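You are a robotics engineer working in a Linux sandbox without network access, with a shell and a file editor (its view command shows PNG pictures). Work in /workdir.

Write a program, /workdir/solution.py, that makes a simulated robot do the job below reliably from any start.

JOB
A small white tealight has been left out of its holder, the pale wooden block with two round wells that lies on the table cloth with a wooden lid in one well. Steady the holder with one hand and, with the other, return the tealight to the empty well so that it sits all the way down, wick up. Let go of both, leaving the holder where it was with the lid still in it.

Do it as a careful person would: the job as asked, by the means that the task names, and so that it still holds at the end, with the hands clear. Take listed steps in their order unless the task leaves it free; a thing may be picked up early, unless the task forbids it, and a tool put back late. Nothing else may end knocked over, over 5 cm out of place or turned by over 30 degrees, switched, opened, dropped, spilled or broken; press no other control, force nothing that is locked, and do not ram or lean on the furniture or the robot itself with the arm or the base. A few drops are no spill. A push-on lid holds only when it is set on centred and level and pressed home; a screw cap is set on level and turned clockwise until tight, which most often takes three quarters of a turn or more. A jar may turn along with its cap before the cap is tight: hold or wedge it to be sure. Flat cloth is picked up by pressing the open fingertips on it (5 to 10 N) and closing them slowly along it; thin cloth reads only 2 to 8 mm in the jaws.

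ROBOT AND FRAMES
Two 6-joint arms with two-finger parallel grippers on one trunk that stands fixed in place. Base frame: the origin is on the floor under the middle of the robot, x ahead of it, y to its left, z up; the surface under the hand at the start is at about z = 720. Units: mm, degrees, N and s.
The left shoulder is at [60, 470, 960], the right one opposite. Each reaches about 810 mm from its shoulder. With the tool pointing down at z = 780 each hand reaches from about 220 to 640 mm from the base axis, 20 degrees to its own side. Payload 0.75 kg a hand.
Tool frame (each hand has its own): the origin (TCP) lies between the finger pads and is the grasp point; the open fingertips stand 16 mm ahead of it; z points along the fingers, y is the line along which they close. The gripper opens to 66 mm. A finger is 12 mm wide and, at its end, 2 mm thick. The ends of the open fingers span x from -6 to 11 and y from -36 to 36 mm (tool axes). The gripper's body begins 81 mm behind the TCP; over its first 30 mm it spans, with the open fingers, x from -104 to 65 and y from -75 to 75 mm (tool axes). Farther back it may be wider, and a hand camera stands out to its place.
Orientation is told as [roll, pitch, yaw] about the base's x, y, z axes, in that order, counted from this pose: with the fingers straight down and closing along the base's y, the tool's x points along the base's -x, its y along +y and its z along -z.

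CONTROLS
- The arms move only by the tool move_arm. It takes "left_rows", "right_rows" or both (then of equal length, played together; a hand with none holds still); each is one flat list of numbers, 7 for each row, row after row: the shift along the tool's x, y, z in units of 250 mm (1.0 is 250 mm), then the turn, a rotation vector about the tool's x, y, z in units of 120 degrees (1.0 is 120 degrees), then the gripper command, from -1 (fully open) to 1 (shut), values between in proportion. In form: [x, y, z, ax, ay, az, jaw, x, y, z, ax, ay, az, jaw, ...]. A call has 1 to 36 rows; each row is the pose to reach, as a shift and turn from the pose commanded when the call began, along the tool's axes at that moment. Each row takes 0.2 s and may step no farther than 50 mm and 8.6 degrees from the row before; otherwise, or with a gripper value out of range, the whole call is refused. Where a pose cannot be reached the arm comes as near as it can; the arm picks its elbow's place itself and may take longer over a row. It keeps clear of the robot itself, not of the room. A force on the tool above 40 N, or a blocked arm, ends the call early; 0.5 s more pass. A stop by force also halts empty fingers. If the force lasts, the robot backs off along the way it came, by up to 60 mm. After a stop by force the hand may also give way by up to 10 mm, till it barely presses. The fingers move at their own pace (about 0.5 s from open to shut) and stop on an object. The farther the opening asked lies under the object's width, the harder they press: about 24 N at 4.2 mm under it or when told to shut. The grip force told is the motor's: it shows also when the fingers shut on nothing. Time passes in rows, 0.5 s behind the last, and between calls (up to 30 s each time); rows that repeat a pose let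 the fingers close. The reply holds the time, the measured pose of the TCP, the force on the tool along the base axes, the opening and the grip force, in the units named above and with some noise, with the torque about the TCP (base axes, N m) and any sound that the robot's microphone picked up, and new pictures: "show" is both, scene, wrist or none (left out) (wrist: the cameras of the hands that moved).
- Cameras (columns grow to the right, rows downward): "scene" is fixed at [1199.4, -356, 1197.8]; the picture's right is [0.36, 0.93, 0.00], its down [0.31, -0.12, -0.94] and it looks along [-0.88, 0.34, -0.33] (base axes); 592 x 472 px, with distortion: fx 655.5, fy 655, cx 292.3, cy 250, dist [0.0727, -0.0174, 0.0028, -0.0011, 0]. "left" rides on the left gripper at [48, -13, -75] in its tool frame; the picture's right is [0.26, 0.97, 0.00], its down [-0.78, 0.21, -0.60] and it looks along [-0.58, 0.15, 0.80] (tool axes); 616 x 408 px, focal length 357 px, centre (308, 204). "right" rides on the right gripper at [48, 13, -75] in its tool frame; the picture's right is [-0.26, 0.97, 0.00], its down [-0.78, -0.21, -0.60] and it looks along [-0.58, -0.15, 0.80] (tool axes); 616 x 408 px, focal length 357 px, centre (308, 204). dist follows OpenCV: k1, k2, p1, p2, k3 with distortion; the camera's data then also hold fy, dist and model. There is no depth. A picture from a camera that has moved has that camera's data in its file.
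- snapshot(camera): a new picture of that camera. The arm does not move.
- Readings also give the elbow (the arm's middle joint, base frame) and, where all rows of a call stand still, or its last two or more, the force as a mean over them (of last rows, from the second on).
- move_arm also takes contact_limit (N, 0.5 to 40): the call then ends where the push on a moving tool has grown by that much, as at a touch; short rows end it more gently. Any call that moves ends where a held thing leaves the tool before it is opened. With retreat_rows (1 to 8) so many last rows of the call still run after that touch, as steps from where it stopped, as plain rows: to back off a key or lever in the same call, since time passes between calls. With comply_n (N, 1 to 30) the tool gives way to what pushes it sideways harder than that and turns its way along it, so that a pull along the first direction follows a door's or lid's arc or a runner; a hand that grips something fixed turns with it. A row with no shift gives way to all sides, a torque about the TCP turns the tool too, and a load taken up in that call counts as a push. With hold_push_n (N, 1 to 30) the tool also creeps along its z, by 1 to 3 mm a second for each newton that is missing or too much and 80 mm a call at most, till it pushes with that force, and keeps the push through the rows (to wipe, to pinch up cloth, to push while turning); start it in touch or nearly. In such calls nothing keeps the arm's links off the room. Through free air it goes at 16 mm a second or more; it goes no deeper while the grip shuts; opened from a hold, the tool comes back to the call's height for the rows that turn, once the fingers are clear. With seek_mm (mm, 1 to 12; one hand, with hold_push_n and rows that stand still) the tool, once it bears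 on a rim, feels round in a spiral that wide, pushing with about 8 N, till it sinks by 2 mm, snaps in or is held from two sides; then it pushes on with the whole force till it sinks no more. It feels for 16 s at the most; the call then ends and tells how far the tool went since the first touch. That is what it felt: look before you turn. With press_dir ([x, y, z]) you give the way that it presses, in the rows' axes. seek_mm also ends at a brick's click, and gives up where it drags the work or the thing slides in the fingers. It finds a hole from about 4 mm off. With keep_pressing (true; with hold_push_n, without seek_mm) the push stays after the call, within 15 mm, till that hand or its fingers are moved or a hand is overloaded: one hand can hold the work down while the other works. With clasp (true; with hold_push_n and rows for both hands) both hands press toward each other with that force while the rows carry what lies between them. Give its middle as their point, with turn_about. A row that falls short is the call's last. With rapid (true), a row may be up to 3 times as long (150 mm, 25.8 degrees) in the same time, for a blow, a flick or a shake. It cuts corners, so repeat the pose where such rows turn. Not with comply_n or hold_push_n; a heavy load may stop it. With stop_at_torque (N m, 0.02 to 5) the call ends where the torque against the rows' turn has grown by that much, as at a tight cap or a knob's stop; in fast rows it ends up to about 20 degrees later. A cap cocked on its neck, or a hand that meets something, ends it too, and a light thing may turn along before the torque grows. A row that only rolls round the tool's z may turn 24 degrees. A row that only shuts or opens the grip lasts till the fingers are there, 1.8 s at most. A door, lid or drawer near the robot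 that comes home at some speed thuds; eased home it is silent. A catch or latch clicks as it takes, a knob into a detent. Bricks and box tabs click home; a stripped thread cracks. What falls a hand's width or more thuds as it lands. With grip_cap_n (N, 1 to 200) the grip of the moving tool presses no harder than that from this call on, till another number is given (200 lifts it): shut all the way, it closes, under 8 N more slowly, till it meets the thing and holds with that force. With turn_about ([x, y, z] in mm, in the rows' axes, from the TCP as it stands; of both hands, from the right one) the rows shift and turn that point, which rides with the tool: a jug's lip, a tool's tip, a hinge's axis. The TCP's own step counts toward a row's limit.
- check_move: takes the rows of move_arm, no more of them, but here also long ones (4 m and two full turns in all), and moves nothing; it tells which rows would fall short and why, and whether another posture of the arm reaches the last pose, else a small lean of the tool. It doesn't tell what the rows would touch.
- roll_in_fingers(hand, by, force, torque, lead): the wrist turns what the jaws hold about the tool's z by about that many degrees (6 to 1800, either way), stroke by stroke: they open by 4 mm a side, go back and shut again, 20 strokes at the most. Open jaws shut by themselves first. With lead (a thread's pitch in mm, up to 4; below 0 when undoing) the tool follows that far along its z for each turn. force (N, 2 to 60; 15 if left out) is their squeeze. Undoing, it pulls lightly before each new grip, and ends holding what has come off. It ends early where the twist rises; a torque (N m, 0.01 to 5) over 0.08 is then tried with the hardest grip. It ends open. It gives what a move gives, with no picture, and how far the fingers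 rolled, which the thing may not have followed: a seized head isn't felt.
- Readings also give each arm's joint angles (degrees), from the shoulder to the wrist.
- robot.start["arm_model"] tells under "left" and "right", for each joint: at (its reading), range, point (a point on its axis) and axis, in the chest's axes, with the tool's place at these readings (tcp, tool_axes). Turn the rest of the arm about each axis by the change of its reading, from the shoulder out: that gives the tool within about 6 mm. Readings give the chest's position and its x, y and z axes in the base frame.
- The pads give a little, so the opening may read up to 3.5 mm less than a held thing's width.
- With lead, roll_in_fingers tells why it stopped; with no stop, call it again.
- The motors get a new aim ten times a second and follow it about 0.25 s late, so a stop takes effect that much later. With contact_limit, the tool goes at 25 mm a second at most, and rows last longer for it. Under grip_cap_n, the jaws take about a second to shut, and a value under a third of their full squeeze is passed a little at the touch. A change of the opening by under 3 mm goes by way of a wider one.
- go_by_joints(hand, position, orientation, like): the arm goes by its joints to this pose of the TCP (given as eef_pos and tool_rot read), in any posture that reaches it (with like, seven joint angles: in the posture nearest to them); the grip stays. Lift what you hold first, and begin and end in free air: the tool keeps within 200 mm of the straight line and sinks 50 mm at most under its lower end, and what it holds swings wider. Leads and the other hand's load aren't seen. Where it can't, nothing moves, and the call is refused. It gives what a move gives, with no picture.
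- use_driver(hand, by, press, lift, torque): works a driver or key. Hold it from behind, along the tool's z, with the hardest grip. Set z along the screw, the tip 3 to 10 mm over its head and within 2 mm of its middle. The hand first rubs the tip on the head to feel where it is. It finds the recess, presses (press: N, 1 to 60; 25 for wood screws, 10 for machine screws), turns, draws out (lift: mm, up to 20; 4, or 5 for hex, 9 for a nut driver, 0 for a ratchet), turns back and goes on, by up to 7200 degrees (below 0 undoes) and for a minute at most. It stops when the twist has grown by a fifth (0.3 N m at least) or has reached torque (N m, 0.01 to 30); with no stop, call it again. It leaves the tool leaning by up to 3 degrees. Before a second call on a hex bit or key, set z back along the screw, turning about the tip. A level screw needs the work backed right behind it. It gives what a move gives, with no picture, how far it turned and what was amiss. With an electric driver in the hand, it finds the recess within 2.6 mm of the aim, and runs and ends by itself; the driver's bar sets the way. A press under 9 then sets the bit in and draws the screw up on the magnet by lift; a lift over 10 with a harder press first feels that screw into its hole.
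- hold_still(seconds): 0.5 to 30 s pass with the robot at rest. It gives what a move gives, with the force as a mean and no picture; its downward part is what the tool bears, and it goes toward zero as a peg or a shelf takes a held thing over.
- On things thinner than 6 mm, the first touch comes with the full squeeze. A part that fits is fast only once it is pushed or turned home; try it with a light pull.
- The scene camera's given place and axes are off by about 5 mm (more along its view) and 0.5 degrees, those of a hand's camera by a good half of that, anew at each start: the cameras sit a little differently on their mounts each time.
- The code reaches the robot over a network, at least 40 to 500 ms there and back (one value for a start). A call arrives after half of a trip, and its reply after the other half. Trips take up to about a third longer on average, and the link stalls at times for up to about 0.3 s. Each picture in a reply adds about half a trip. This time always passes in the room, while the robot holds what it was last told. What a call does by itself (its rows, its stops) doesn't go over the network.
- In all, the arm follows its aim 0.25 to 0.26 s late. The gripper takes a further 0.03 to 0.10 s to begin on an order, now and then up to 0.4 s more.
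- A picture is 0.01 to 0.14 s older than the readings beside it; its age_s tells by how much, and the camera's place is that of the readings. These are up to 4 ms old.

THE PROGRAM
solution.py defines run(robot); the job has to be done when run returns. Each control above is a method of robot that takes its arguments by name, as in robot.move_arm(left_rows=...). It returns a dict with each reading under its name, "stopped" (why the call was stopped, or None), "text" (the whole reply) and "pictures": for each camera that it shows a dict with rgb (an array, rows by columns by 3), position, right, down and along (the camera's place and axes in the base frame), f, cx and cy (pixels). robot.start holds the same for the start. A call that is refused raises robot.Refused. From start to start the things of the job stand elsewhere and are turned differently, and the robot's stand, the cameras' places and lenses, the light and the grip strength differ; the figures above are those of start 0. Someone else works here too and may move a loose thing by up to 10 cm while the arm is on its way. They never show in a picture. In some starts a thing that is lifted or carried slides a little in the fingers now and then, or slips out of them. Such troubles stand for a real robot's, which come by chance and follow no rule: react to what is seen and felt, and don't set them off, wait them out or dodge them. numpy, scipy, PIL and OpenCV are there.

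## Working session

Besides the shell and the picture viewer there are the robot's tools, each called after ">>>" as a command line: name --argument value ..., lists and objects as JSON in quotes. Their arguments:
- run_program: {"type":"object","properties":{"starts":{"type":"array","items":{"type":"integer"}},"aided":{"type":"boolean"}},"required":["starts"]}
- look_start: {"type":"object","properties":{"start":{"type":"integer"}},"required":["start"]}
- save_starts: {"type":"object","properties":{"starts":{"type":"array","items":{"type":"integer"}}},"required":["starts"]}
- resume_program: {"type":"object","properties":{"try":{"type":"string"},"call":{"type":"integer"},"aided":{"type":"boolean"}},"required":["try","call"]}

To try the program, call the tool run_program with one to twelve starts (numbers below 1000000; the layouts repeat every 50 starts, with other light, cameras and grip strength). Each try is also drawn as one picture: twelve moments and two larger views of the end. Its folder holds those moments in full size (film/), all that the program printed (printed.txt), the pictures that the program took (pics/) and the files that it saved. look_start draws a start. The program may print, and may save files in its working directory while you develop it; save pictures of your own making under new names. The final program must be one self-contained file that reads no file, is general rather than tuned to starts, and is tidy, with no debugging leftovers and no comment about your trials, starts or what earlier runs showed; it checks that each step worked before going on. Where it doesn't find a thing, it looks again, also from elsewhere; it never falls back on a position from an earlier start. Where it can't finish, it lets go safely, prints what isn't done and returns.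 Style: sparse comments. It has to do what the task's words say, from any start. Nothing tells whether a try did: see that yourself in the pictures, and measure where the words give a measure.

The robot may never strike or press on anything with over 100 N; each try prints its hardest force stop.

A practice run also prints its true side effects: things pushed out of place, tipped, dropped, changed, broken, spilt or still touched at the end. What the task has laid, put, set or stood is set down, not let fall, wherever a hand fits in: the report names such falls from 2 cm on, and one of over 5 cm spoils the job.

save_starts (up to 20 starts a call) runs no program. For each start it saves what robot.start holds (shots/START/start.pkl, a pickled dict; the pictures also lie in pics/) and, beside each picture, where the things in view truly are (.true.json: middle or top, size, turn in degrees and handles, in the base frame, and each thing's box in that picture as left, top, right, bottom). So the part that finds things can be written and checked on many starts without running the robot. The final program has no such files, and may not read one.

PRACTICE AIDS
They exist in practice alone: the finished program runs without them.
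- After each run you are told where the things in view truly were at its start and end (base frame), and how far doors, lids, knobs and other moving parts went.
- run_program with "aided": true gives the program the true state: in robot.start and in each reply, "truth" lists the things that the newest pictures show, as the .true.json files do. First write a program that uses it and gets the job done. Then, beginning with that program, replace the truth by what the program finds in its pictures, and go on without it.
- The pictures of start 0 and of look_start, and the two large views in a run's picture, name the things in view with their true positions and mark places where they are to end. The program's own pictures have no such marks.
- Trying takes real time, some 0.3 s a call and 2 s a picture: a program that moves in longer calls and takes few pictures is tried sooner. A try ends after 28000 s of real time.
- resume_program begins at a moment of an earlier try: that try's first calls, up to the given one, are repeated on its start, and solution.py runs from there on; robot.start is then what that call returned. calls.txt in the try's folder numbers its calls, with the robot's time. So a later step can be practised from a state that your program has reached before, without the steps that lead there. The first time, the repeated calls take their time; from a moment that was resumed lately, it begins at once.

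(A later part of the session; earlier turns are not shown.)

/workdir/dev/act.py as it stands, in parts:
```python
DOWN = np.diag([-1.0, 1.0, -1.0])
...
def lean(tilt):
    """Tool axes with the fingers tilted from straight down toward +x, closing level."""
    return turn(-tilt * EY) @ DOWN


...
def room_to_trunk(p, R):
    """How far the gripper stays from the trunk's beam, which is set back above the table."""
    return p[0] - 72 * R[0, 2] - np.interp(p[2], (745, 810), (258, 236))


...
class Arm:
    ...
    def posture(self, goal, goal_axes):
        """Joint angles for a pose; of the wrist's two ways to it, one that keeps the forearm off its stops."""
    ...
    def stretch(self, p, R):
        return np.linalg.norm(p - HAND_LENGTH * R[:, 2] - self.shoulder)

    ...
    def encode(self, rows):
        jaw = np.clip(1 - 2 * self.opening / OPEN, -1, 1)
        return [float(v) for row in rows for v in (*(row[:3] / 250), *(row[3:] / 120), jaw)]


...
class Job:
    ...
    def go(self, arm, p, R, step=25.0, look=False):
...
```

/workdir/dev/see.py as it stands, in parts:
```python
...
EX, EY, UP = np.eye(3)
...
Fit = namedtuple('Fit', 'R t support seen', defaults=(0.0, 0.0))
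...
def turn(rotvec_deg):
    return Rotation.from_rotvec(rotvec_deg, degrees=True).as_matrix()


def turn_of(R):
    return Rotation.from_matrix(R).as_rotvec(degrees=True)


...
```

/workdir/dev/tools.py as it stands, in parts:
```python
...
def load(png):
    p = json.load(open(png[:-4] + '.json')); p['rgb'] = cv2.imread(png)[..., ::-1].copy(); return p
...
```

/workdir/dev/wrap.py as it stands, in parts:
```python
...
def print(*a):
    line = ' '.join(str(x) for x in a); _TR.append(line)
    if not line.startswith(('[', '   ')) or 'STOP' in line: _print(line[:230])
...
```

View /workdir/runs/025_start37/pics/000_scene.png

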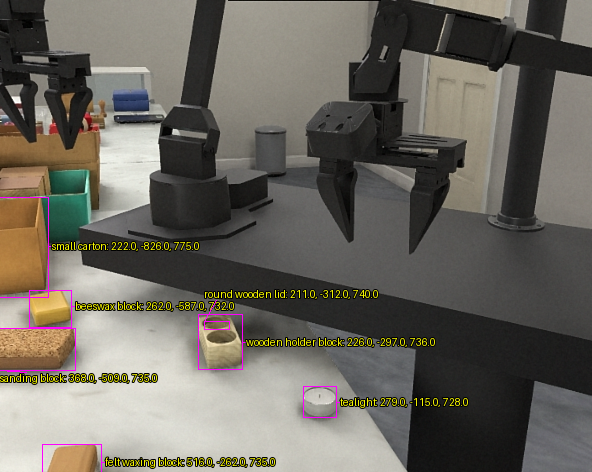

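```bash
cd /workdir && python3 - <<'EOF'
import pickle,json,numpy as np
np.set_printoptions(precision=2,suppress=True,linewidth=200)
for s in (37,87,137,187):
    st=pickle.load(open(f'shots/{s}/start.pkl','rb'))
    print(s,st['left_eef_pos'],st['right_eef_pos'],{k:v for k,v in st['pictures']['scene'].items() if k in('position','along')})
    T=json.load(open(f'shots/{s}/pics/000_scene.true.json'))
    T=T if isinstance(T,list) else T.get('things',T)
    for x in T: print('   ',x)
    if s==87: break
st=pickle.load(open('shots/37/start.pkl','rb'))
for k,v in st.items():
    if k not in('pictures','arm_model'): print(k,str(v)[:1500])
print(json.dumps(st['arm_model']))
EOF
```

```text
37 [285.0, -49.4, 952.1] [311.4, -486.8, 1013.5] {'position': array([ 856.3,  168.4, 1152.5]), 'along': array([-0.82, -0.46, -0.34])}
    {'name': 'wooden holder block', 'centre': [226.0, -297.0, 736.0], 'size': [92.0, 45.0, 33.0], 'yaw': -135.0, 'tilt': 0, 'foot_top_z': [720.0, 753.0], 'box': [198, 314, 242, 369]}
    {'name': 'tealight', 'centre': [279.0, -115.0, 728.0], 'size': [38.0, 38.0, 17.0], 'yaw': 14.0, 'tilt': 0, 'foot_top_z': [720.0, 737.0], 'box': [303, 386, 336, 417]}
    {'name': 'block', 'top': [241.0, -282.0, 735.0], 'size': [39.0, 39.0], 'yaw': -135.0}
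    {'name': 'sanding block', 'centre': [368.0, -509.0, 735.0], 'size': [110.0, 62.0, 30.0], 'yaw': -60.0, 'tilt': 0, 'foot_top_z': [720.0, 750.0], 'box': [-23, 328, 75, 370]}
    {'name': 'beeswax block', 'centre': [262.0, -587.0, 732.0], 'size': [75.0, 50.0, 24.0], 'yaw': -123.0, 'tilt': 0, 'foot_top_z': [720.0, 744.0], 'box': [29, 290, 71, 327]}
    {'name': 'round wooden lid', 'centre': [211.0, -312.0, 740.0], 'size': [38.0, 38.0, 11.0], 'yaw': -135.0, 'tilt': 0, 'foot_top_z': [735.0, 746.0], 'box': [204, 321, 229, 329]}
    {'name': 'felt waxing block', 'centre': [516.0, -262.0, 735.0], 'size': [60.0, 42.0, 30.0], 'yaw': -143.0, 'tilt': 0, 'foot_top_z': [720.0, 750.0], 'box': [42, 444, 101, 504]}
    {'name': 'small carton', 'centre': [222.0, -826.0, 775.0], 'size': [200.0, 243.0, 110.0], 'yaw': -132.0, 'tilt': 0, 'foot_top_z': [720.0, 830.0], 'box': [-22, 197, 48, 297]}
87 [288.3, -19.7, 919.0] [273.9, -408.1, 994.5] {'position': array([ 904.2, -210.8, 1133.6]), 'along': array([-0.94, -0.01, -0.33])}
    {'name': 'wooden holder block', 'centre': [226.0, -297.0, 736.0], 'size': [92.0, 45.0, 33.0], 'yaw': -135.0, 'tilt': 0, 'foot_top_z': [720.0, 753.0], 'box': [182, 346, 260, 411]}
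    {'name': 'tealight', 'centre': [279.0, -115.0, 728.0], 'size': [38.0, 38.0, 17.0], 'yaw': 14.0, 'tilt': 0, 'foot_top_z': [720.0, 737.0], 'box': [362, 393, 399, 426]}
    {'name': 'block', 'top': [241.0, -282.0, 735.0], 'size': [39.0, 39.0], 'yaw': -135.0}
    {'name': 'round wooden lid', 'centre': [211.0, -312.0, 740.0], 'size': [38.0, 38.0, 11.0], 'yaw': -135.0, 'tilt': 0, 'foot_top_z': [735.0, 746.0], 'box': [194, 356, 223, 366]}
    {'name': 'sanding block', 'centre': [368.0, -509.0, 735.0], 'size': [110.0, 62.0, 30.0], 'yaw': -60.0, 'tilt': 0, 'foot_top_z': [720.0, 750.0], 'box': [-25, 411, 50, 490]}
    {'name': 'beeswax block', 'centre': [262.0, -587.0, 732.0], 'size': [75.0, 50.0, 24.0], 'yaw': -123.0, 'tilt': 0, 'foot_top_z': [720.0, 744.0], 'box': [-23, 382, -6, 414]}
stopped None
text time_s: 0.0
left_eef_pos: [285.0, -49.4, 952.1]
left_tool_rot: [0.8, 0.4, -0.1]
left_contact_force: [0.0, -0.2, -0.2]
left_ft_torque: [-0.07, -0.03, 0.01]
left_gripper_width: 66.1
left_grip_force: 0.1
left_joint angles: [66.6, 53.0, 0.0, 25.8, 0.1, 102.2, 66.4]
left_elbow: [169.1, 217.2, 1093.0]
right_eef_pos: [311.4, -486.8, 1013.5]
right_tool_rot: [0.1, 0.4, -0.1]
right_contact_force: [-0.2, 0.6, -0.3]
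right_ft_torque: [-0.02, 0.0, 0.0]
right_gripper_width: 66.1
right_grip_force: 0.0
right_joint angles: [-3.8, -19.2, 0.0, 118.7, 0.1, 80.9, -3.8]
right_elbow: [17.0, -467.0, 1263.0]
chest position: [0.1, 0.1, 960.0]
chest axes: [[1.0, 0.0, 0.0], [0.0, 1.0, 0.0], [0.0, 0.0, 1.0]]
time_s 0.0
left_eef_pos [285.0, -49.4, 952.1]
left_tool_rot [0.8, 0.4, -0.1]
left_contact_force [0.0, -0.2, -0.2]
left_ft_torque [-0.07, -0.03, 0.01]
left_gripper_width 66.1
left_grip_force 0.1
left_joint angles [66.6, 53.0, 0.0, 25.8, 0.1, 102.2, 66.4]
left_elbow [169.1, 217.2, 1093.0]
right_eef_pos [311.4, -486.8, 1013.5]
right_tool_rot [0.1, 0.4, -0.1]
right_contact_force [-0.2, 0.6, -0.3]
right_ft_torque [-0.02, 0.0, 0.0]
right_gripper_width 66.1
right_grip_force 0.0
right_joint angles [-3.8, -19.2, 0.0, 118.7, 0.1, 80.9, -3.8]
right_elbow [17.0, -467.0, 1263.0]
chest position [0.1, 0.1, 960.0]
chest axes [[1.0, 0.0, 0.0], [0.0, 1.0, 0.0], [0.0, 0.0, 1.0]]
{"left": {"at": [66.57, 52.95, 0.0, 25.79, 0.08, 102.21, 66.45], "range": [[-175.0, 175.0], [-104.0, 70.0], [0.0, 0.0], [2.0, 178.0], [-175.0, 175.0], [-105.0, 126.0], [-175.0, 175.0]], "point": [[60.0, 470.0, -48.0], [60.0, 470.0, 0.0], [60.0, 470.0, 0.0], [169.5, 217.4, 133.2], [247.5, 37.4, 172.3], [286.5, -52.6, 191.8], [285.7, -51.0, 87.1]], "axis": [[0.0, 0.0, -1.0], [0.9175, 0.3977, 0.0], [0.0, 0.0, 0.0], [0.9175, 0.3977, 0.0], [-0.39, 0.8999, -0.1952], [0.9176, 0.3974, -0.0013], [0.0078, -0.0147, 0.9999]], "slides": [false, false, false, false, false, false, false], "tcp": [285.0, -49.6, -7.9], "tool_axes": [[-1.0, 0.0015, 0.0071], [0.0016, 0.9999, 0.0147], [-0.007, 0.0147, -0.9999]]}, "right": {"at": [-3.83, -19.24, 0.0, 118.7, 0.07, 80.95, -3.75], "range": [[-175.0, 175.0], [-104.0, 70.0], [0.0, 0.0], [2.0, 178.0], [-175.0, 175.0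], [-105.0, 126.0], [-175.0, 175.0]], "point": [[60.0, -470.0, -48.1], [60.0, -470.0, 0.0], [60.0, -470.0, 0.0], [17.5, -467.2, 302.9], [214.3, -480.3, 270.0], [312.7, -486.9, 253.5], [312.0, -486.8, 148.8]], "axis": [[0.0, 0.0, 1.0], [0.0668, 0.9978, 0.0], [0.0, 0.0, 0.0], [0.0668, 0.9978, 0.0], [0.9842, -0.0659, -0.1645], [0.067, 0.9978, 0.0012], [-0.0071, 0.0016, -1.0]], "slides": [false, false, false, false, false, false, false], "tcp": [311.4, -486.6, 53.8], "tool_axes": [[-1.0, 0.0024, 0.0063], [0.0024, 1.0, 0.0016], [-0.0063, 0.0016, -1.0]]}}
```

```bash
cd /workdir && cp dev/act.py dev/act_022.py && cp dev/see.py dev/see_022.py && cat > dev/x6.py <<'EOF'

def run(robot):
    job=Job(robot); L,Rt=job.arms
    np.set_printoptions(precision=1,suppress=True)
    job.go(L,np.array([330,170,1010.]),DOWN,35,look=True)
    job.go(Rt,np.array([340,-250,900.]),turn(45*UP)@lean(-20),35,look=True)
    H=Fit(turn(45*UP),np.array([226,-297,753.8]))
    def chk(arm,poses):
        rows=[np.r_[arm.R.T@(p-arm.p),turn_of(arm.R.T@R)] for p,R in poses]
        return robot.check_move(**{arm.name+'_rows':arm.encode(rows)})
    first=True
    for g in (-20,0,20):
        for tilt in (0,-10,-15,-20,-25,-30,-40):
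            R=H.R@lean(tilt); p=H.t+H.R@[g,0,-20]-R@[4,0,16.25]
            r=chk(Rt,[(p+[30,30,60],R),(p+[0,0,30],R),(p,R)])
            if first: print({k:v for k,v in r.items()}); first=False
            print(g,tilt,p,'room %.0f'%room_to_trunk(p,R),Rt.posture(p,R),r['text'].replace('\n',' ')[:330])
    for yaw in (90,70):
      for tilt in (-15,-25,-35):
        R=turn(yaw*UP)@lean(tilt); p=np.array([400,-90,733.8])-R@[4,0,16.25]
        print('work',yaw,tilt,'%.0f'%Rt.stretch(p,R),Rt.posture(p,R),chk(Rt,[(p+[0,0,30],R),(p,R)])['text'].replace('\n',' ')[:250])
    job.go(Rt,np.array([330,-170,1010.]),DOWN,35,look=True)
    robot.snapshot(camera='scene')
EOF
cat dev/see.py dev/act.py dev/x6.py > solution.py
```

```text
(no output)
```

>>> run_program --starts '[37]' --aided true

```text
start 37: the program ran to its end; ended at 20 s after 31 calls; force stops 0; side effects: none; picture: runs/027_start37/film.png
truly, at the start (base frame, mm): wooden holder block middle [226.0, -297.0, 736.0], turned -135.0 degrees; tealight middle [279.0, -115.0, 728.0], turned 14.0 degrees; block top [241.0, -282.0, 735.0], turned -135.0 degrees; sanding block middle [368.0, -509.0, 735.0], turned -60.0 degrees; beeswax block middle [262.0, -587.0, 732.0], turned -123.0 degrees; round wooden lid middle [211.0, -312.0, 740.0], turned -135.0 degrees; felt waxing block middle [516.0, -262.0, 735.0], turned -143.0 degrees; small carton middle [222.0, -826.0, 775.0], turned -132.0 degrees
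truly, at the end (base frame, mm): wooden holder block middle [226.0, -297.0, 736.0], turned -135.0 degrees; tealight middle [279.0, -115.0, 728.0], turned 14.0 degrees; block top [241.0, -282.0, 735.0], turned -135.0 degrees; round wooden lid middle [211.0, -312.0, 740.0], turned -135.0 degrees; felt waxing block middle [516.0, -262.0, 735.0], turned -143.0 degrees; sanding block middle [368.0, -509.0, 735.0], turned -60.0 degrees
se from here; it does with the tool turned by [-11.0, 11.0, 0.0] degrees about the base axes)
0 -10 [ 230.8 -292.2  749.1] room -17 [ 46.   20.4 135.9   0.3  33.8   0.7] every row is in reach
0 -15 [ 231.7 -291.3  748.5] room -12 [ 45.9  23.  131.9   0.4  40.2   0.6] every row is in reach
0 -20 [ 232.6 -290.4  747.7] room -7 [ 45.9  25.8 127.9   0.4  46.4   0.5] every row is in reach
0 -25 [ 233.4 -289.6  746.8] room -2 [ 45.8  28.8 123.8   0.5  52.4   0.4] every row is in reach
0 -30 [ 234.2 -288.8  745.9] room 2 [ 45.8  31.9 119.8   0.5  58.3   0.4] every row is in reach
0 -40 [ 235.6 -287.4  743.7] room 10 [ 45.7  38.5 111.9   0.5  69.6   0.3] every row is in reach
20 0 [ 243. -280.  750.] room -13 [ 46.1  18.  139.6   0.   22.5   1. ] every row is in reach
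20 -10 [ 244.9 -278.1  749.1] room -3 [ 45.9  22.3 131.6   0.3  36.2   0.7] every row is in reach
20 -15 [ 245.8 -277.2  748.5] room 2 [ 45.9  24.9 127.5   0.3  42.7   0.6] every row is in reach
20 -20 [ 246.7 -276.3  747.7] room 7 [ 45.8  27.7 123.4   0.4  49.    0.5] every row is in reach
20 -25 [ 247.6 -275.4  746.8] room 12 [ 45.8  30.7 119.3   0.4  55.1   0.4] every row is in reach
20 -30 [ 248.3 -274.7  745.9] room 16 [ 45.8  33.9 115.1   0.4  61.1   0.4] every row is in reach
20 -40 [ 249.7 -273.3  743.7] room 24 [ 45.7  40.5 106.9   0.5  72.6   0.4] every row is in reach
work 90 -15 556 [ 52.3  57.5  58.   -9.4  76.6 -34.6] every row is in reach
work 90 -25 585 [ 54.4  66.9  41.5 -14.3  92.3 -33.6] every row is in reach
work 90 -35 613 [ 56.2  84.2  10.  -20.3 114.4 -37.5] right hand would fall short: row 1, 2 (row 1: joint 2 at its end (1 is at the shoulder); short by 20.0 mm and 4.0 degrees; no clear posture reaches the last pose from here; it does with the tool turned by [0.0, -25.0, 17.0] degrees about the base axe
work 70 -15 566 [ 50.4  60.   53.   -5.   81.3 -18.2] every row is in reach
work 70 -25 600 [ 51.6  73.8  27.4  -7.9 102.6 -18.6] right hand would fall short: row 1, 2 (row 1: joint 2 at its end (1 is at the shoulder); short by 4.0 mm and 0.0 degrees; no clear posture reaches the last pose from here; it does with the tool turned by [14.0, -5.0, 0.0] degrees about the base axes)
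work 70 -35 632 [ 52.5  83.9   9.7 -10.8 117.9 -19.8] right hand would fall short: row 1, 2 (row 1: joint 2 at its end (1 is at the shoulder); short by 36.0 mm and 4.0 degrees; no clear posture reaches the last pose from here; it does with the tool turned by [28.0, -10.0, 0.0] degrees about the base axe
```

```bash
cd /workdir && cp dev/sol_022.py solution.py && wc -l dev/see.py dev/act.py && cat dev/see.py
```

```text
  452 dev/see.py
  676 dev/act.py
 1128 total
"""Puts the tealight back into its holder's empty well while the other hand steadies the holder.

Edge models of the holder, the tealight and the fingers are fitted to the pictures. Each hand is steered by what its
own camera shows, so that the errors of its readings cancel out. Units: mm, degrees and N.
"""
import copy
import itertools
from collections import namedtuple
from functools import partial

import cv2
import numpy as np
from scipy.ndimage import gaussian_filter1d
from scipy.spatial.transform import Rotation

TABLE_Z = 720.0
BLOCK = np.array([92.0, 45.0, 33.8])
BLOCK_ROUND = 1.0
WELL_R, WELL_X, WELL_DEPTH = 20.0, 22.0, 18.0
CUP_R, CUP_H, WAX_DROP, WICK_H = 19.0, 16.0, 2.0, 5.0
EX, EY, UP = np.eye(3)
LIGHT, WARM, BLUE = 0, 1, 2
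SEARCH_X, SEARCH_Y = np.arange(200, 720, 1.5), np.arange(-300, 330, 1.5)

# A pose, the share of the visible edges that agree with it, and the share of the edges that are visible.
Fit = namedtuple('Fit', 'R t support seen', defaults=(0.0, 0.0))


def unit(v):
    return v / (np.linalg.norm(v, axis=-1, keepdims=True) + 1e-12)


def turn(rotvec_deg):
    return Rotation.from_rotvec(rotvec_deg, degrees=True).as_matrix()


def turn_of(R):
    return Rotation.from_matrix(R).as_rotvec(degrees=True)


def sample(image, uv):
    """Bilinear samples of a float image at points of any shape (..., 2)."""
    flat = uv.reshape(-1, 2).astype(np.float32)
    grid = np.resize(flat, (len(flat) // 1024 + 1, 1024, 2))
    out = cv2.remap(image, grid, None, cv2.INTER_LINEAR, borderMode=cv2.BORDER_REPLICATE)
    return out.reshape(-1)[:len(flat)].reshape(uv.shape[:-1])


class View:
    """A picture and its camera, with colours taken relative to the cloth."""

    def __init__(self, pic, mount=None):
        self.C = np.array(pic['position'], float)
        self.R = Rotation.from_matrix(np.array([pic['right'], pic['down'], pic['along']], float).T).as_matrix()
        if mount is not None:
            self.C, self.R = self.C + self.R @ mount[0], self.R @ mount[1]
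        self.f = np.array([pic['f'], pic.get('fy') or pic['f']], float)
        self.c = np.array([pic['cx'], pic['cy']]) - 0.5
        self.dist = pic.get('dist')
        rgb = cv2.GaussianBlur(np.asarray(pic['rgb'], np.float32), (0, 0), 0.6)
        self.size = np.array(rgb.shape[1::-1])
        rgb /= self.cloth_colour(rgb)
        self.light = rgb @ np.float32([0.3, 0.55, 0.15])
        self.warm = (rgb[..., 0] + rgb[..., 1]) / 2 - rgb[..., 2]
        self.red = rgb[..., 0] - rgb[..., 1]
        self.channels = [self.light, 1.5 * self.warm, np.ascontiguousarray(rgb[..., 2])]
        dark = (self.light < 0.36) & (cv2.blur(self.warm, (3, 3)) < 0.18 * self.light + 0.01)
        dark = cv2.morphologyEx(dark.astype(np.uint8), cv2.MORPH_OPEN, np.ones((7, 7), np.uint8))
        self.hidden = cv2.dilate(dark, np.ones((5, 5), np.uint8)).astype(np.float32)

    def cloth_colour(self, rgb):
        u, v = np.meshgrid(np.arange(2, self.size[0], 5), np.arange(2, self.size[1], 5))
        P = self.on_plane(np.stack([u, v], -1).astype(float), TABLE_Z)
        near = (abs(P[..., 0] - 480) < 230) & (abs(P[..., 1]) < 280)
        px = rgb[v, u][near] if near.sum() > 150 else rgb[v, u].reshape(-1, 3)
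        return np.maximum(np.median(px[px[:, 2] >= np.percentile(px[:, 2], 65)], 0), 20)

    def depth(self, P):
        return (P - self.C) @ self.R[:, 2]

    def project(self, P):
        q = (P - self.C) @ self.R
        xy = q[..., :2] / np.maximum(q[..., 2:], 1.0)
        if self.dist is not None:
            k1, k2, p1, p2, k3 = self.dist
            x, y = xy[..., 0], xy[..., 1]
            r2 = np.minimum(x * x + y * y, 1.5)
            xy = xy * (1 + r2 * (k1 + r2 * (k2 + r2 * k3)))[..., None] + np.stack(
                [2 * p1 * x * y + p2 * (r2 + 2 * x * x), p1 * (r2 + 2 * y * y) + 2 * p2 * x * y], -1)
        return xy * self.f + self.c

    def on_plane(self, uv, z):
        xy = (uv - self.c) / self.f
        if self.dist is not None:
            xy = xy / (1 + self.dist[0] * (xy ** 2).sum(-1, keepdims=True))
        ray = np.concatenate([xy, np.ones_like(xy[..., :1])], -1) @ self.R.T
        return self.C + ray * ((z - self.C[2]) / np.minimum(ray[..., 2:], -1e-3))

    def without(self, outline):
        """The same view with the convex hull of some points masked out."""
        other = copy.copy(self)
        other.hidden = self.hidden.copy()
        hull = cv2.convexHull(np.round(np.clip(self.project(outline), -2000, 2000)).astype(np.int32))
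        cv2.fillConvexPoly(other.hidden, hull, 1)
        cv2.polylines(other.hidden, [hull], True, 1, 5)
        return other

    def sees(self, uv):
        inside = ((uv > 2) & (uv < self.size - 3)).all(-1)
        return inside & (sample(self.hidden, uv) < 0.5)


def edge(points, along, outward, channel, sign, weight=1.0, pad=0.0):
    """Rows of a model's edge: point, tangent, outward way, channel, sign of the step, weight, rounding."""
    n = len(points)
    return np.c_[points, np.broadcast_to(along, (n, 3)), np.broadcast_to(outward, (n, 3)),
                 np.tile([channel, sign, weight, pad], (n, 1))]


def arc(centre, radius, angles, channel, sign, weight=1.0):
    out = np.c_[np.cos(angles), np.sin(angles), np.zeros(len(angles))]
    return edge(centre + radius * out, np.cross(UP, out), out, channel, sign, weight)


def holder_edges(eye):
    """Origin in the middle of the top face, x along the block."""
    angles = np.linspace(0, 2 * np.pi, 48, endpoint=False)
    parts = [arc(s * WELL_X * EX, WELL_R, angles, LIGHT, 1) for s in (-1, 1) if unit(eye)[2] > 0.15]
    middle, half = -UP * BLOCK[2] / 2, BLOCK / 2 - BLOCK_ROUND
    axes = np.eye(3)
    for k in range(3):
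        i, j = (k + 1) % 3, (k + 2) % 3
        for si in (-1, 1):
            for sj in (-1, 1):
                rel = eye - middle
                if (si * rel[i] > half[i]) == (sj * rel[j] > half[j]):
                    continue
                at = middle + si * half[i] * axes[i] + sj * half[j] * axes[j]
                steps = np.linspace(-1, 1, round(BLOCK[k] / 4))[:, None] * (half[k] - 2.5)
                weight = 0.4 if at[2] < -BLOCK[2] + 2 else 0.7
                parts.append(edge(at + steps * axes[k], axes[k], si * axes[i] + sj * axes[j],
                                  WARM, -1, weight, BLOCK_ROUND))
    return np.vstack(parts)


def place_edges(view, E, R, t):
    P = E[:, :3] @ R.T + t
    uv = view.project(P)
    along = view.project(P + 0.5 * E[:, 3:6] @ R.T) - uv
    out = view.project(P + 0.5 * E[:, 6:9] @ R.T) - uv
    normal = unit(np.c_[-along[:, 1], along[:, 0]])
    normal *= np.where((normal * out).sum(1) < 0, -1, 1)[:, None]
    pad = E[:, 12] * view.f[0] / np.maximum(view.depth(P), 1)
    return P, uv + pad[:, None] * normal, normal


def match_edges(view, E, uv, normal, reach):
    """Offset along each normal to the nearest strong step of the right sign, and its strength."""
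    steps = np.arange(-reach - 2, reach + 2.01, 0.5)
    side = np.c_[-normal[:, 1], normal[:, 0]]
    grid = (uv[:, None, None] + steps[None, :, None, None] * normal[:, None, None]
            + np.array([-1.2, 0, 1.2])[None, None, :, None] * side[:, None, None])
    profile = np.choose(E[:, 9, None].astype(int), [sample(image, grid).mean(2) for image in view.channels])
    slope = np.zeros_like(profile)
    slope[:, 2:-2] = (profile[:, 4:] + profile[:, 3:-1] - profile[:, 1:-3] - profile[:, :-4]) / 3
    slope = np.where(E[:, 10, None] == 0, gaussian_filter1d(abs(slope), 2.0, axis=1), slope * E[:, 10, None])
    slope[sample(view.hidden, grid[:, :, 1]) > 0.5] = 0
    peak = np.zeros_like(slope, bool)
    peak[:, 3:-3] = (slope[:, 3:-3] >= slope[:, 2:-4]) & (slope[:, 3:-3] > slope[:, 4:-2])
    merit = np.where(peak, np.sqrt(np.maximum(slope, 0)) * np.exp(-0.5 * (steps / (reach + 1)) ** 2), 0)
    best = np.clip(merit.argmax(1), 1, len(steps) - 2)
    rows = np.arange(len(best))
    a, b, c = slope[rows, best - 1], slope[rows, best], slope[rows, best + 1]
    offset = steps[best] + 0.5 * np.clip(0.5 * (a - c) / np.minimum(a - 2 * b + c, -1e-6), -1, 1)
    return offset, np.where(merit.max(1) > 0, b, 0)


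def slide_edges(view, E, uv, normal, reach):
    """The shift in the picture at which the model's edges meet most steps."""
    blur = max(1.0, reach / 14)
    k = np.arange(-reach, reach + 0.1, blur)
    shifts = np.stack(np.meshgrid(k, k), -1).reshape(-1, 2)
    total = np.zeros(len(shifts))
    for channel, image in enumerate(view.channels):
        use = E[:, 9] == channel
        if use.any():
            image = cv2.GaussianBlur(image, (0, 0), blur)
            at, n = uv[use] + shifts[:, None], normal[use] * blur
            step = (sample(image, at + n) - sample(image, at - n)) * view.sees(at)
            step = np.where(E[use, 10] == 0, abs(step) / 2, step * E[use, 10])
            total += np.tanh(step / 0.08) @ E[use, 11]
    return shifts[np.argmax(total - 0.1 * total.max() * (shifts ** 2).sum(1) / reach ** 2)]


def fit_model(view, model, R, t, stiff, slide=0, reaches=(6, 4, 3, 2, 2)):
    """Fits a pose to the picture's edges; stiff is the 6 x 6 weight that holds it to the guess."""
    R0, t0 = R, t
    if slide:
        E = model(R.T @ (view.C - t))
        P, uv, normal = place_edges(view, E, R, t)
        t = t + view.R[:, :2] @ (slide_edges(view, E, uv, normal, slide) / view.f) * view.depth(t)
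    for reach in reaches:
        E = model(R.T @ (view.C - t))
        P, uv, normal = place_edges(view, E, R, t)
        visible = view.sees(uv)
        offset, strength = match_edges(view, E, uv, normal, reach)
        weight = E[:, 11] * visible * np.clip((strength - 0.006) / 0.025, 0, 1)
        J = np.stack([((view.project(P + 0.1 * a) - view.project(P)) * normal).sum(1) * 10 for a in np.eye(3)], 1)
        J = np.c_[J, np.radians(np.cross(P - t, J))]
        drift = np.r_[t - t0, turn_of(R @ R0.T)]
        step = np.zeros(6)
        for scale in np.array([1.0, 0.6, 0.4, 0.3]) * reach:
            w = weight / (1 + ((offset - J @ step) / scale) ** 2) ** 2
            A = J.T @ (J * w[:, None]) + stiff
            step = np.linalg.solve(A, J.T @ (w * offset) - stiff @ drift)
        R, t = turn(step[3:]) @ R, t + step[:3]
    agree = (abs(offset - J @ step) < 1.0) * weight
    return Fit(R, t, agree.sum() / max((E[:, 11] * visible).sum(), 1), visible.mean())


def best_of(fits):
    return max(fits, key=lambda fit: fit.support)


def stiffness(shift, tilt, spin):
    shift = np.broadcast_to(shift, 3)
    return np.diag(1 / np.array([*shift, tilt, tilt, spin], float) ** 2)


def finger_edges(eye):
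    """The outline of the open fingers' ends in the tool frame."""
    parts = []
    for s in (-1, 1):
        back, front = np.array([-0.95, 32.7 * s, 15.75]), np.array([8.4, 32.9 * s, 16.25])
        k = np.linspace(2, 38, 12)[:, None]
        way = np.array([-0.36, 0.1 * s, -1])
        parts.append(edge(back + k * way, way, -EX, LIGHT, 1))
        parts.append(edge(np.linspace(back, front, 10)[1:-1], EX, UP, LIGHT, 1, 1.5))
        way = np.array([0.21, 0.4 * s, -1])
        parts.append(edge(front + [0, 1.55 * s, 0] + 0.9 * k * way, way, EX, LIGHT, 1))
    return np.vstack(parts)


def fit_mount(pic, p, R):
    """The hand camera's place and axes in the tool frame, from where it sees the open fingers."""
    view = View(pic)
    view.hidden[:] = 0
    view.channels[LIGHT] = np.log(view.light + 0.08) / 2
    fits = []
    for nearer in (0, -5, 5):
        t = p + nearer * view.R[:, 2]
        fits.append(fit_model(view, finger_edges, R, t, stiffness(4, 0.4, 0.4), slide=36, reaches=(8, 6, 4, 3, 2, 2)))
    fit = best_of(fits)
    back = R @ fit.R.T
    return view.R.T @ (p + back @ (view.C - fit.t) - view.C), view.R.T @ back @ view.R, fit.support


def cup_edges(eye):
    """Origin in the middle of the tealight's rim, z along the wick."""
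    facing = np.arctan2(eye[1], eye[0])
    graze = np.arccos(min(CUP_R / max(np.hypot(*eye[:2]), 1e-6), 1))
    close = np.linalg.norm(eye) < 135
    near = facing + np.linspace(-1, 1, 26) * max(graze - 0.1, 0.05)
    far = facing + np.pi + np.linspace(-1, 1, 30) * (np.pi - graze - 0.15)
    back = facing + np.pi + np.linspace(-1, 1, 24) * (np.pi - graze - 0.55)
    parts = [arc(0, CUP_R, far, LIGHT, 0 if close else 1),
             arc(-WAX_DROP * UP, CUP_R - 0.3, back, LIGHT, 0 if close else -1, 0.6 if close else 1)]
    if graze > 0.4:
        parts.append(arc(0, CUP_R - 0.3, near, LIGHT, 0) if close else arc(0, CUP_R, near, LIGHT, -1, 0.6))
        parts.append(arc(-CUP_H * UP, CUP_R, near, BLUE, 0 if close else -1, 0.7))
        for a in (facing - graze, facing + graze):
            out = np.array([np.cos(a), np.sin(a), 0])
            wall = CUP_R * out - np.linspace(5, CUP_H - 1.5, 5)[:, None] * UP
            parts.append(edge(wall, UP, out, BLUE, 0 if close else -1, 0.5))
    return np.vstack(parts)


def cup_outline(fit):
    ring = arc(0, CUP_R, np.linspace(0, 2 * np.pi, 32), LIGHT, 0)[:, :3]
    return np.vstack([ring, ring - CUP_H * UP]) @ fit.R.T + fit.t


def wick_contrast(view, fit):
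    """How much darker than the wax the wick is, and how far from white the wax is."""
    g = np.mgrid[-14:14.1:1, -14:14.1:1].reshape(2, -1).T
    g = g[np.hypot(*g.T) < 14]
    wax = view.project(np.c_[g, np.full(len(g), -WAX_DROP)] @ fit.R.T + fit.t)
    wax = wax[view.sees(wax)]
    if len(wax) < 100:
        return 0.0, 1.0
    level = np.median(sample(view.light, wax))
    stem = view.project(fit.t + (np.linspace(1.5, WICK_H - 1, 4) - WAX_DROP)[:, None] * fit.R[:, 2])
    scale = view.f[0] / view.depth(fit.t)
    shifts = np.mgrid[-2.5:2.6:0.25, -2.5:2.6:0.25].reshape(2, -1).T * scale
    at = stem + shifts[:, None]
    wick = np.where(view.sees(at), sample(view.light, at), level).mean(1).min()
    tint = np.hypot(np.median(sample(view.warm, wax)), np.median(sample(view.red, wax)))
    return 1 - wick / level, max(tint / level, 0.7 - level)


def top_view(view, image, z):
    x, y = np.meshgrid(SEARCH_X, SEARCH_Y, indexing='ij')
    P = np.stack([x, y, np.full_like(x, z)], -1)
    uv = view.project(P)
    return sample(image, uv), view.sees(uv) & (view.depth(P) > 40)


def ring_peaks(response, z, count):
    peaks = np.argwhere((response == cv2.dilate(response, np.ones((13, 13), np.uint8))) & (response > 0))
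    peaks = peaks[np.argsort(-response[tuple(peaks.T)])][:count]
    return [np.array([SEARCH_X[i], SEARCH_Y[j], z]) for i, j in peaks]


def ring_kernel(radius, width):
    x, y = np.meshgrid(*[np.arange(-18, 19) * 1.5] * 2, indexing='ij')
    r = np.hypot(x, y) + 1e-6
    ring = np.exp(-0.5 * ((r - radius) / width) ** 2)
    return (ring / ring.sum()).astype(np.float32), (x / r).astype(np.float32), (y / r).astype(np.float32)


def loose(view):
    """How freely a thing on the table may seem to lie in this camera."""
    return stiffness((40, 40, 3), 0.7, 20) if view.dist is not None else stiffness((40, 40, 15), 4, 20)


def search_holder(view):
    z = TABLE_Z + BLOCK[2]
    light, valid = top_view(view, view.light, z)
    warm, _ = top_view(view, view.warm, z)
    gx, gy = np.gradient(cv2.GaussianBlur(light, (0, 0), 1))
    norm = valid * (warm > 0.06) / (np.hypot(gx, gy) + 0.02)
    ring, cx, cy = ring_kernel(WELL_R, 2.0)
    wells = cv2.filter2D(gx * norm, -1, ring * cx) + cv2.filter2D(gy * norm, -1, ring * cy)
    fits = []
    for well in ring_peaks(wells, z, 4):
        angles = np.radians(np.arange(0, 360, 5))
        ways = np.c_[np.cos(angles), np.sin(angles), 0 * angles]
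        others = (well + 2 * WELL_X * ways)[:, :2] - [SEARCH_X[0], SEARCH_Y[0]]
        k = np.argmax(sample(wells, others[:, ::-1] / 1.5))
        fit = fit_model(view, holder_edges, turn(np.degrees(angles[k]) * UP), well + WELL_X * ways[k], loose(view),
                        reaches=(9, 7, 5, 4, 3, 2, 2))
        if fit.support > 0.75 and fit.seen > 0.65:
            fits.append(fit)
    return max(fits, key=lambda fit: fit.support * fit.seen, default=None)


def empty_side(view, fit):
    """Positive where the well at +x is the empty one: its far wall stays dark all the way down."""
    eye = fit.R.T @ (view.C - fit.t)
    levels = []
    for s in (1, -1):
        g = np.mgrid[-17:17.1:1, -17:17.1:1].reshape(2, -1).T
        g = g[np.hypot(*g.T) < 17]
        lid = np.c_[g + [s * WELL_X, 0], np.full(len(g), -8.0)]
        mouth = lid + (eye - lid) * (8 / (eye[2] + 8))
        uv = view.project(lid[np.hypot(mouth[:, 0] - s * WELL_X, mouth[:, 1]) < WELL_R - 2] @ fit.R.T + fit.t)
        uv = uv[view.sees(uv)] if len(uv) else uv
        if len(uv) < 40:
            return 0.0
        levels.append(np.mean(sample(view.light + 2 * view.red, uv)))
    return levels[1] - levels[0]


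def cup_quality(view, fit):
    wick, tint = wick_contrast(view, fit)
    need = min(0.07 * view.f[0] / view.depth(fit.t), 0.2)
    return fit.support * min(wick / need, 1) * (tint < 0.13) * (fit.seen > 0.6)


def search_cup(view, ground=TABLE_Z):
    z = ground + CUP_H
    light, valid = top_view(view, view.light, z - 1)
    colour, _ = top_view(view, cv2.blur(np.hypot(view.warm, view.red), (3, 3)), z - 1)
    valid = cv2.erode((valid & (colour < 0.12) & (cv2.blur(light, (5, 5)) > 0.5)).astype(np.uint8), np.ones((3, 3)))
    detail = cv2.GaussianBlur(light, (0, 0), 0.6) - cv2.GaussianBlur(light, (0, 0), 1.6)
    detail = np.tanh((detail / 0.03) ** 2) * valid
    response = cv2.filter2D(detail, -1, ring_kernel(CUP_R - 0.5, 1.8)[0] - 0.7 * ring_kernel(12, 1.5)[0]
                            + 0.15 * ring_kernel(0, 2.5)[0])
    best, quality = None, 0.5
    for t in ring_peaks(response, z, 6):
        scale = view.f[0] / view.depth(t)
        fit = fit_model(view, cup_edges, np.eye(3), t, loose(view), slide=max(5, 5 * scale), reaches=(5, 4, 3, 2, 2))
        if cup_quality(view, fit) > quality:
            best, quality = fit, cup_quality(view, fit)
    return best


def holder_distance(fit, points):
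    """Distance of points from the block; below zero inside it."""
    beyond = abs((points - fit.t) @ fit.R + BLOCK[2] / 2 * UP) - BLOCK / 2
    return np.linalg.norm(np.maximum(beyond, 0), axis=-1) + np.minimum(beyond.max(-1), 0)


def well_of(holder):
    return holder.t + WELL_X * holder.R[:, 0]


def sunk_cup_edges(eye):
    far = np.arctan2(eye[1], eye[0]) + np.pi + np.linspace(-2, 2, 40)
    return arc(0, CUP_R, far, BLUE, -1)


def is_bare(view, holder):
    """Whether the holder's top shows as wood all round the wells."""
    g = np.mgrid[-44:44.1:1, -20.5:20.6:1].reshape(2, -1).T
    g = g[np.hypot(abs(g[:, 0]) - WELL_X, g[:, 1]) > WELL_R + 1.2]
    uv = view.project(np.c_[g, np.zeros(len(g))] @ holder.R.T + holder.t)
    pale = sample(view.warm, uv) < 0.1 * sample(view.light, uv)
    return (pale & view.sees(uv)).mean() < 0.015


def is_seated(view, holder):
    """Whether a tealight stands wick up on the floor of the well."""
    up = holder.R[:, 2]
    seat = well_of(holder) - (WELL_DEPTH - CUP_H) * up
    fit = fit_model(view, sunk_cup_edges, holder.R, seat, stiffness((1, 1, 6), 2, 20), reaches=(10, 7, 5, 3, 2, 2))
    return bool(is_bare(view, holder) and cup_quality(view, fit) > 0.5 and (fit.t - seat) @ up < 2.5)


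def tin_edges(eye):
    """The tealight's outline in any pose and against any ground; origin in its middle."""
    facing = np.arctan2(eye[1], eye[0])
    graze = np.arccos(min(CUP_R / max(np.hypot(*eye[:2]), 1e-6), 1))
    angles = np.linspace(-np.pi, np.pi, 48, endpoint=False)
    parts = []
    for s in (-1, 1):
        shown = angles if s * eye[2] > CUP_H / 2 else angles[abs(angles) < graze]
        parts.append(arc(s * CUP_H / 2 * UP, CUP_R, facing + shown, BLUE, 0))
        out = np.array([np.cos(facing + s * graze), np.sin(facing + s * graze), 0])
        if graze > 0.4:
            parts.append(edge(CUP_R * out + np.linspace(-6, 6, 6)[:, None] * UP, UP, out, BLUE, 0))
    return np.vstack(parts)


def search_cocked(view, holder):
    """A tealight that is caught aslant in the well's mouth; origin in its middle."""
    up = holder.R[:, 2]
    blue = cv2.GaussianBlur(view.channels[BLUE], (0, 0), 2)
    guesses = []
    for tilt, way, height in itertools.product(range(10, 71, 10), np.radians(range(0, 360, 15)), (2.5, -2)):
        R, t = holder.R @ turn(tilt * np.array([np.cos(way), np.sin(way), 0])), well_of(holder) + height * up

        def model(eye, R=R, t=t):
            E = tin_edges(eye)
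            return E[(E[:, :3] @ R.T + t - holder.t) @ up > 0.5]

        _, uv, normal = place_edges(view, model(R.T @ (view.C - t)), R, t)
        step = abs(sample(blue, uv + 2.5 * normal) - sample(blue, uv - 2.5 * normal))
        guesses.append(((np.tanh(step / 0.1) * view.sees(uv)).sum() / (len(uv) + 20), model, R, t))
    guesses.sort(key=lambda guess: -guess[0])
    fit = best_of(fit_model(view, *guess[1:], stiffness(1.5, 6, 6), reaches=(7, 5, 3, 2, 2)) for guess in guesses[:10])
    return fit if fit.support > 0.45 else None
```

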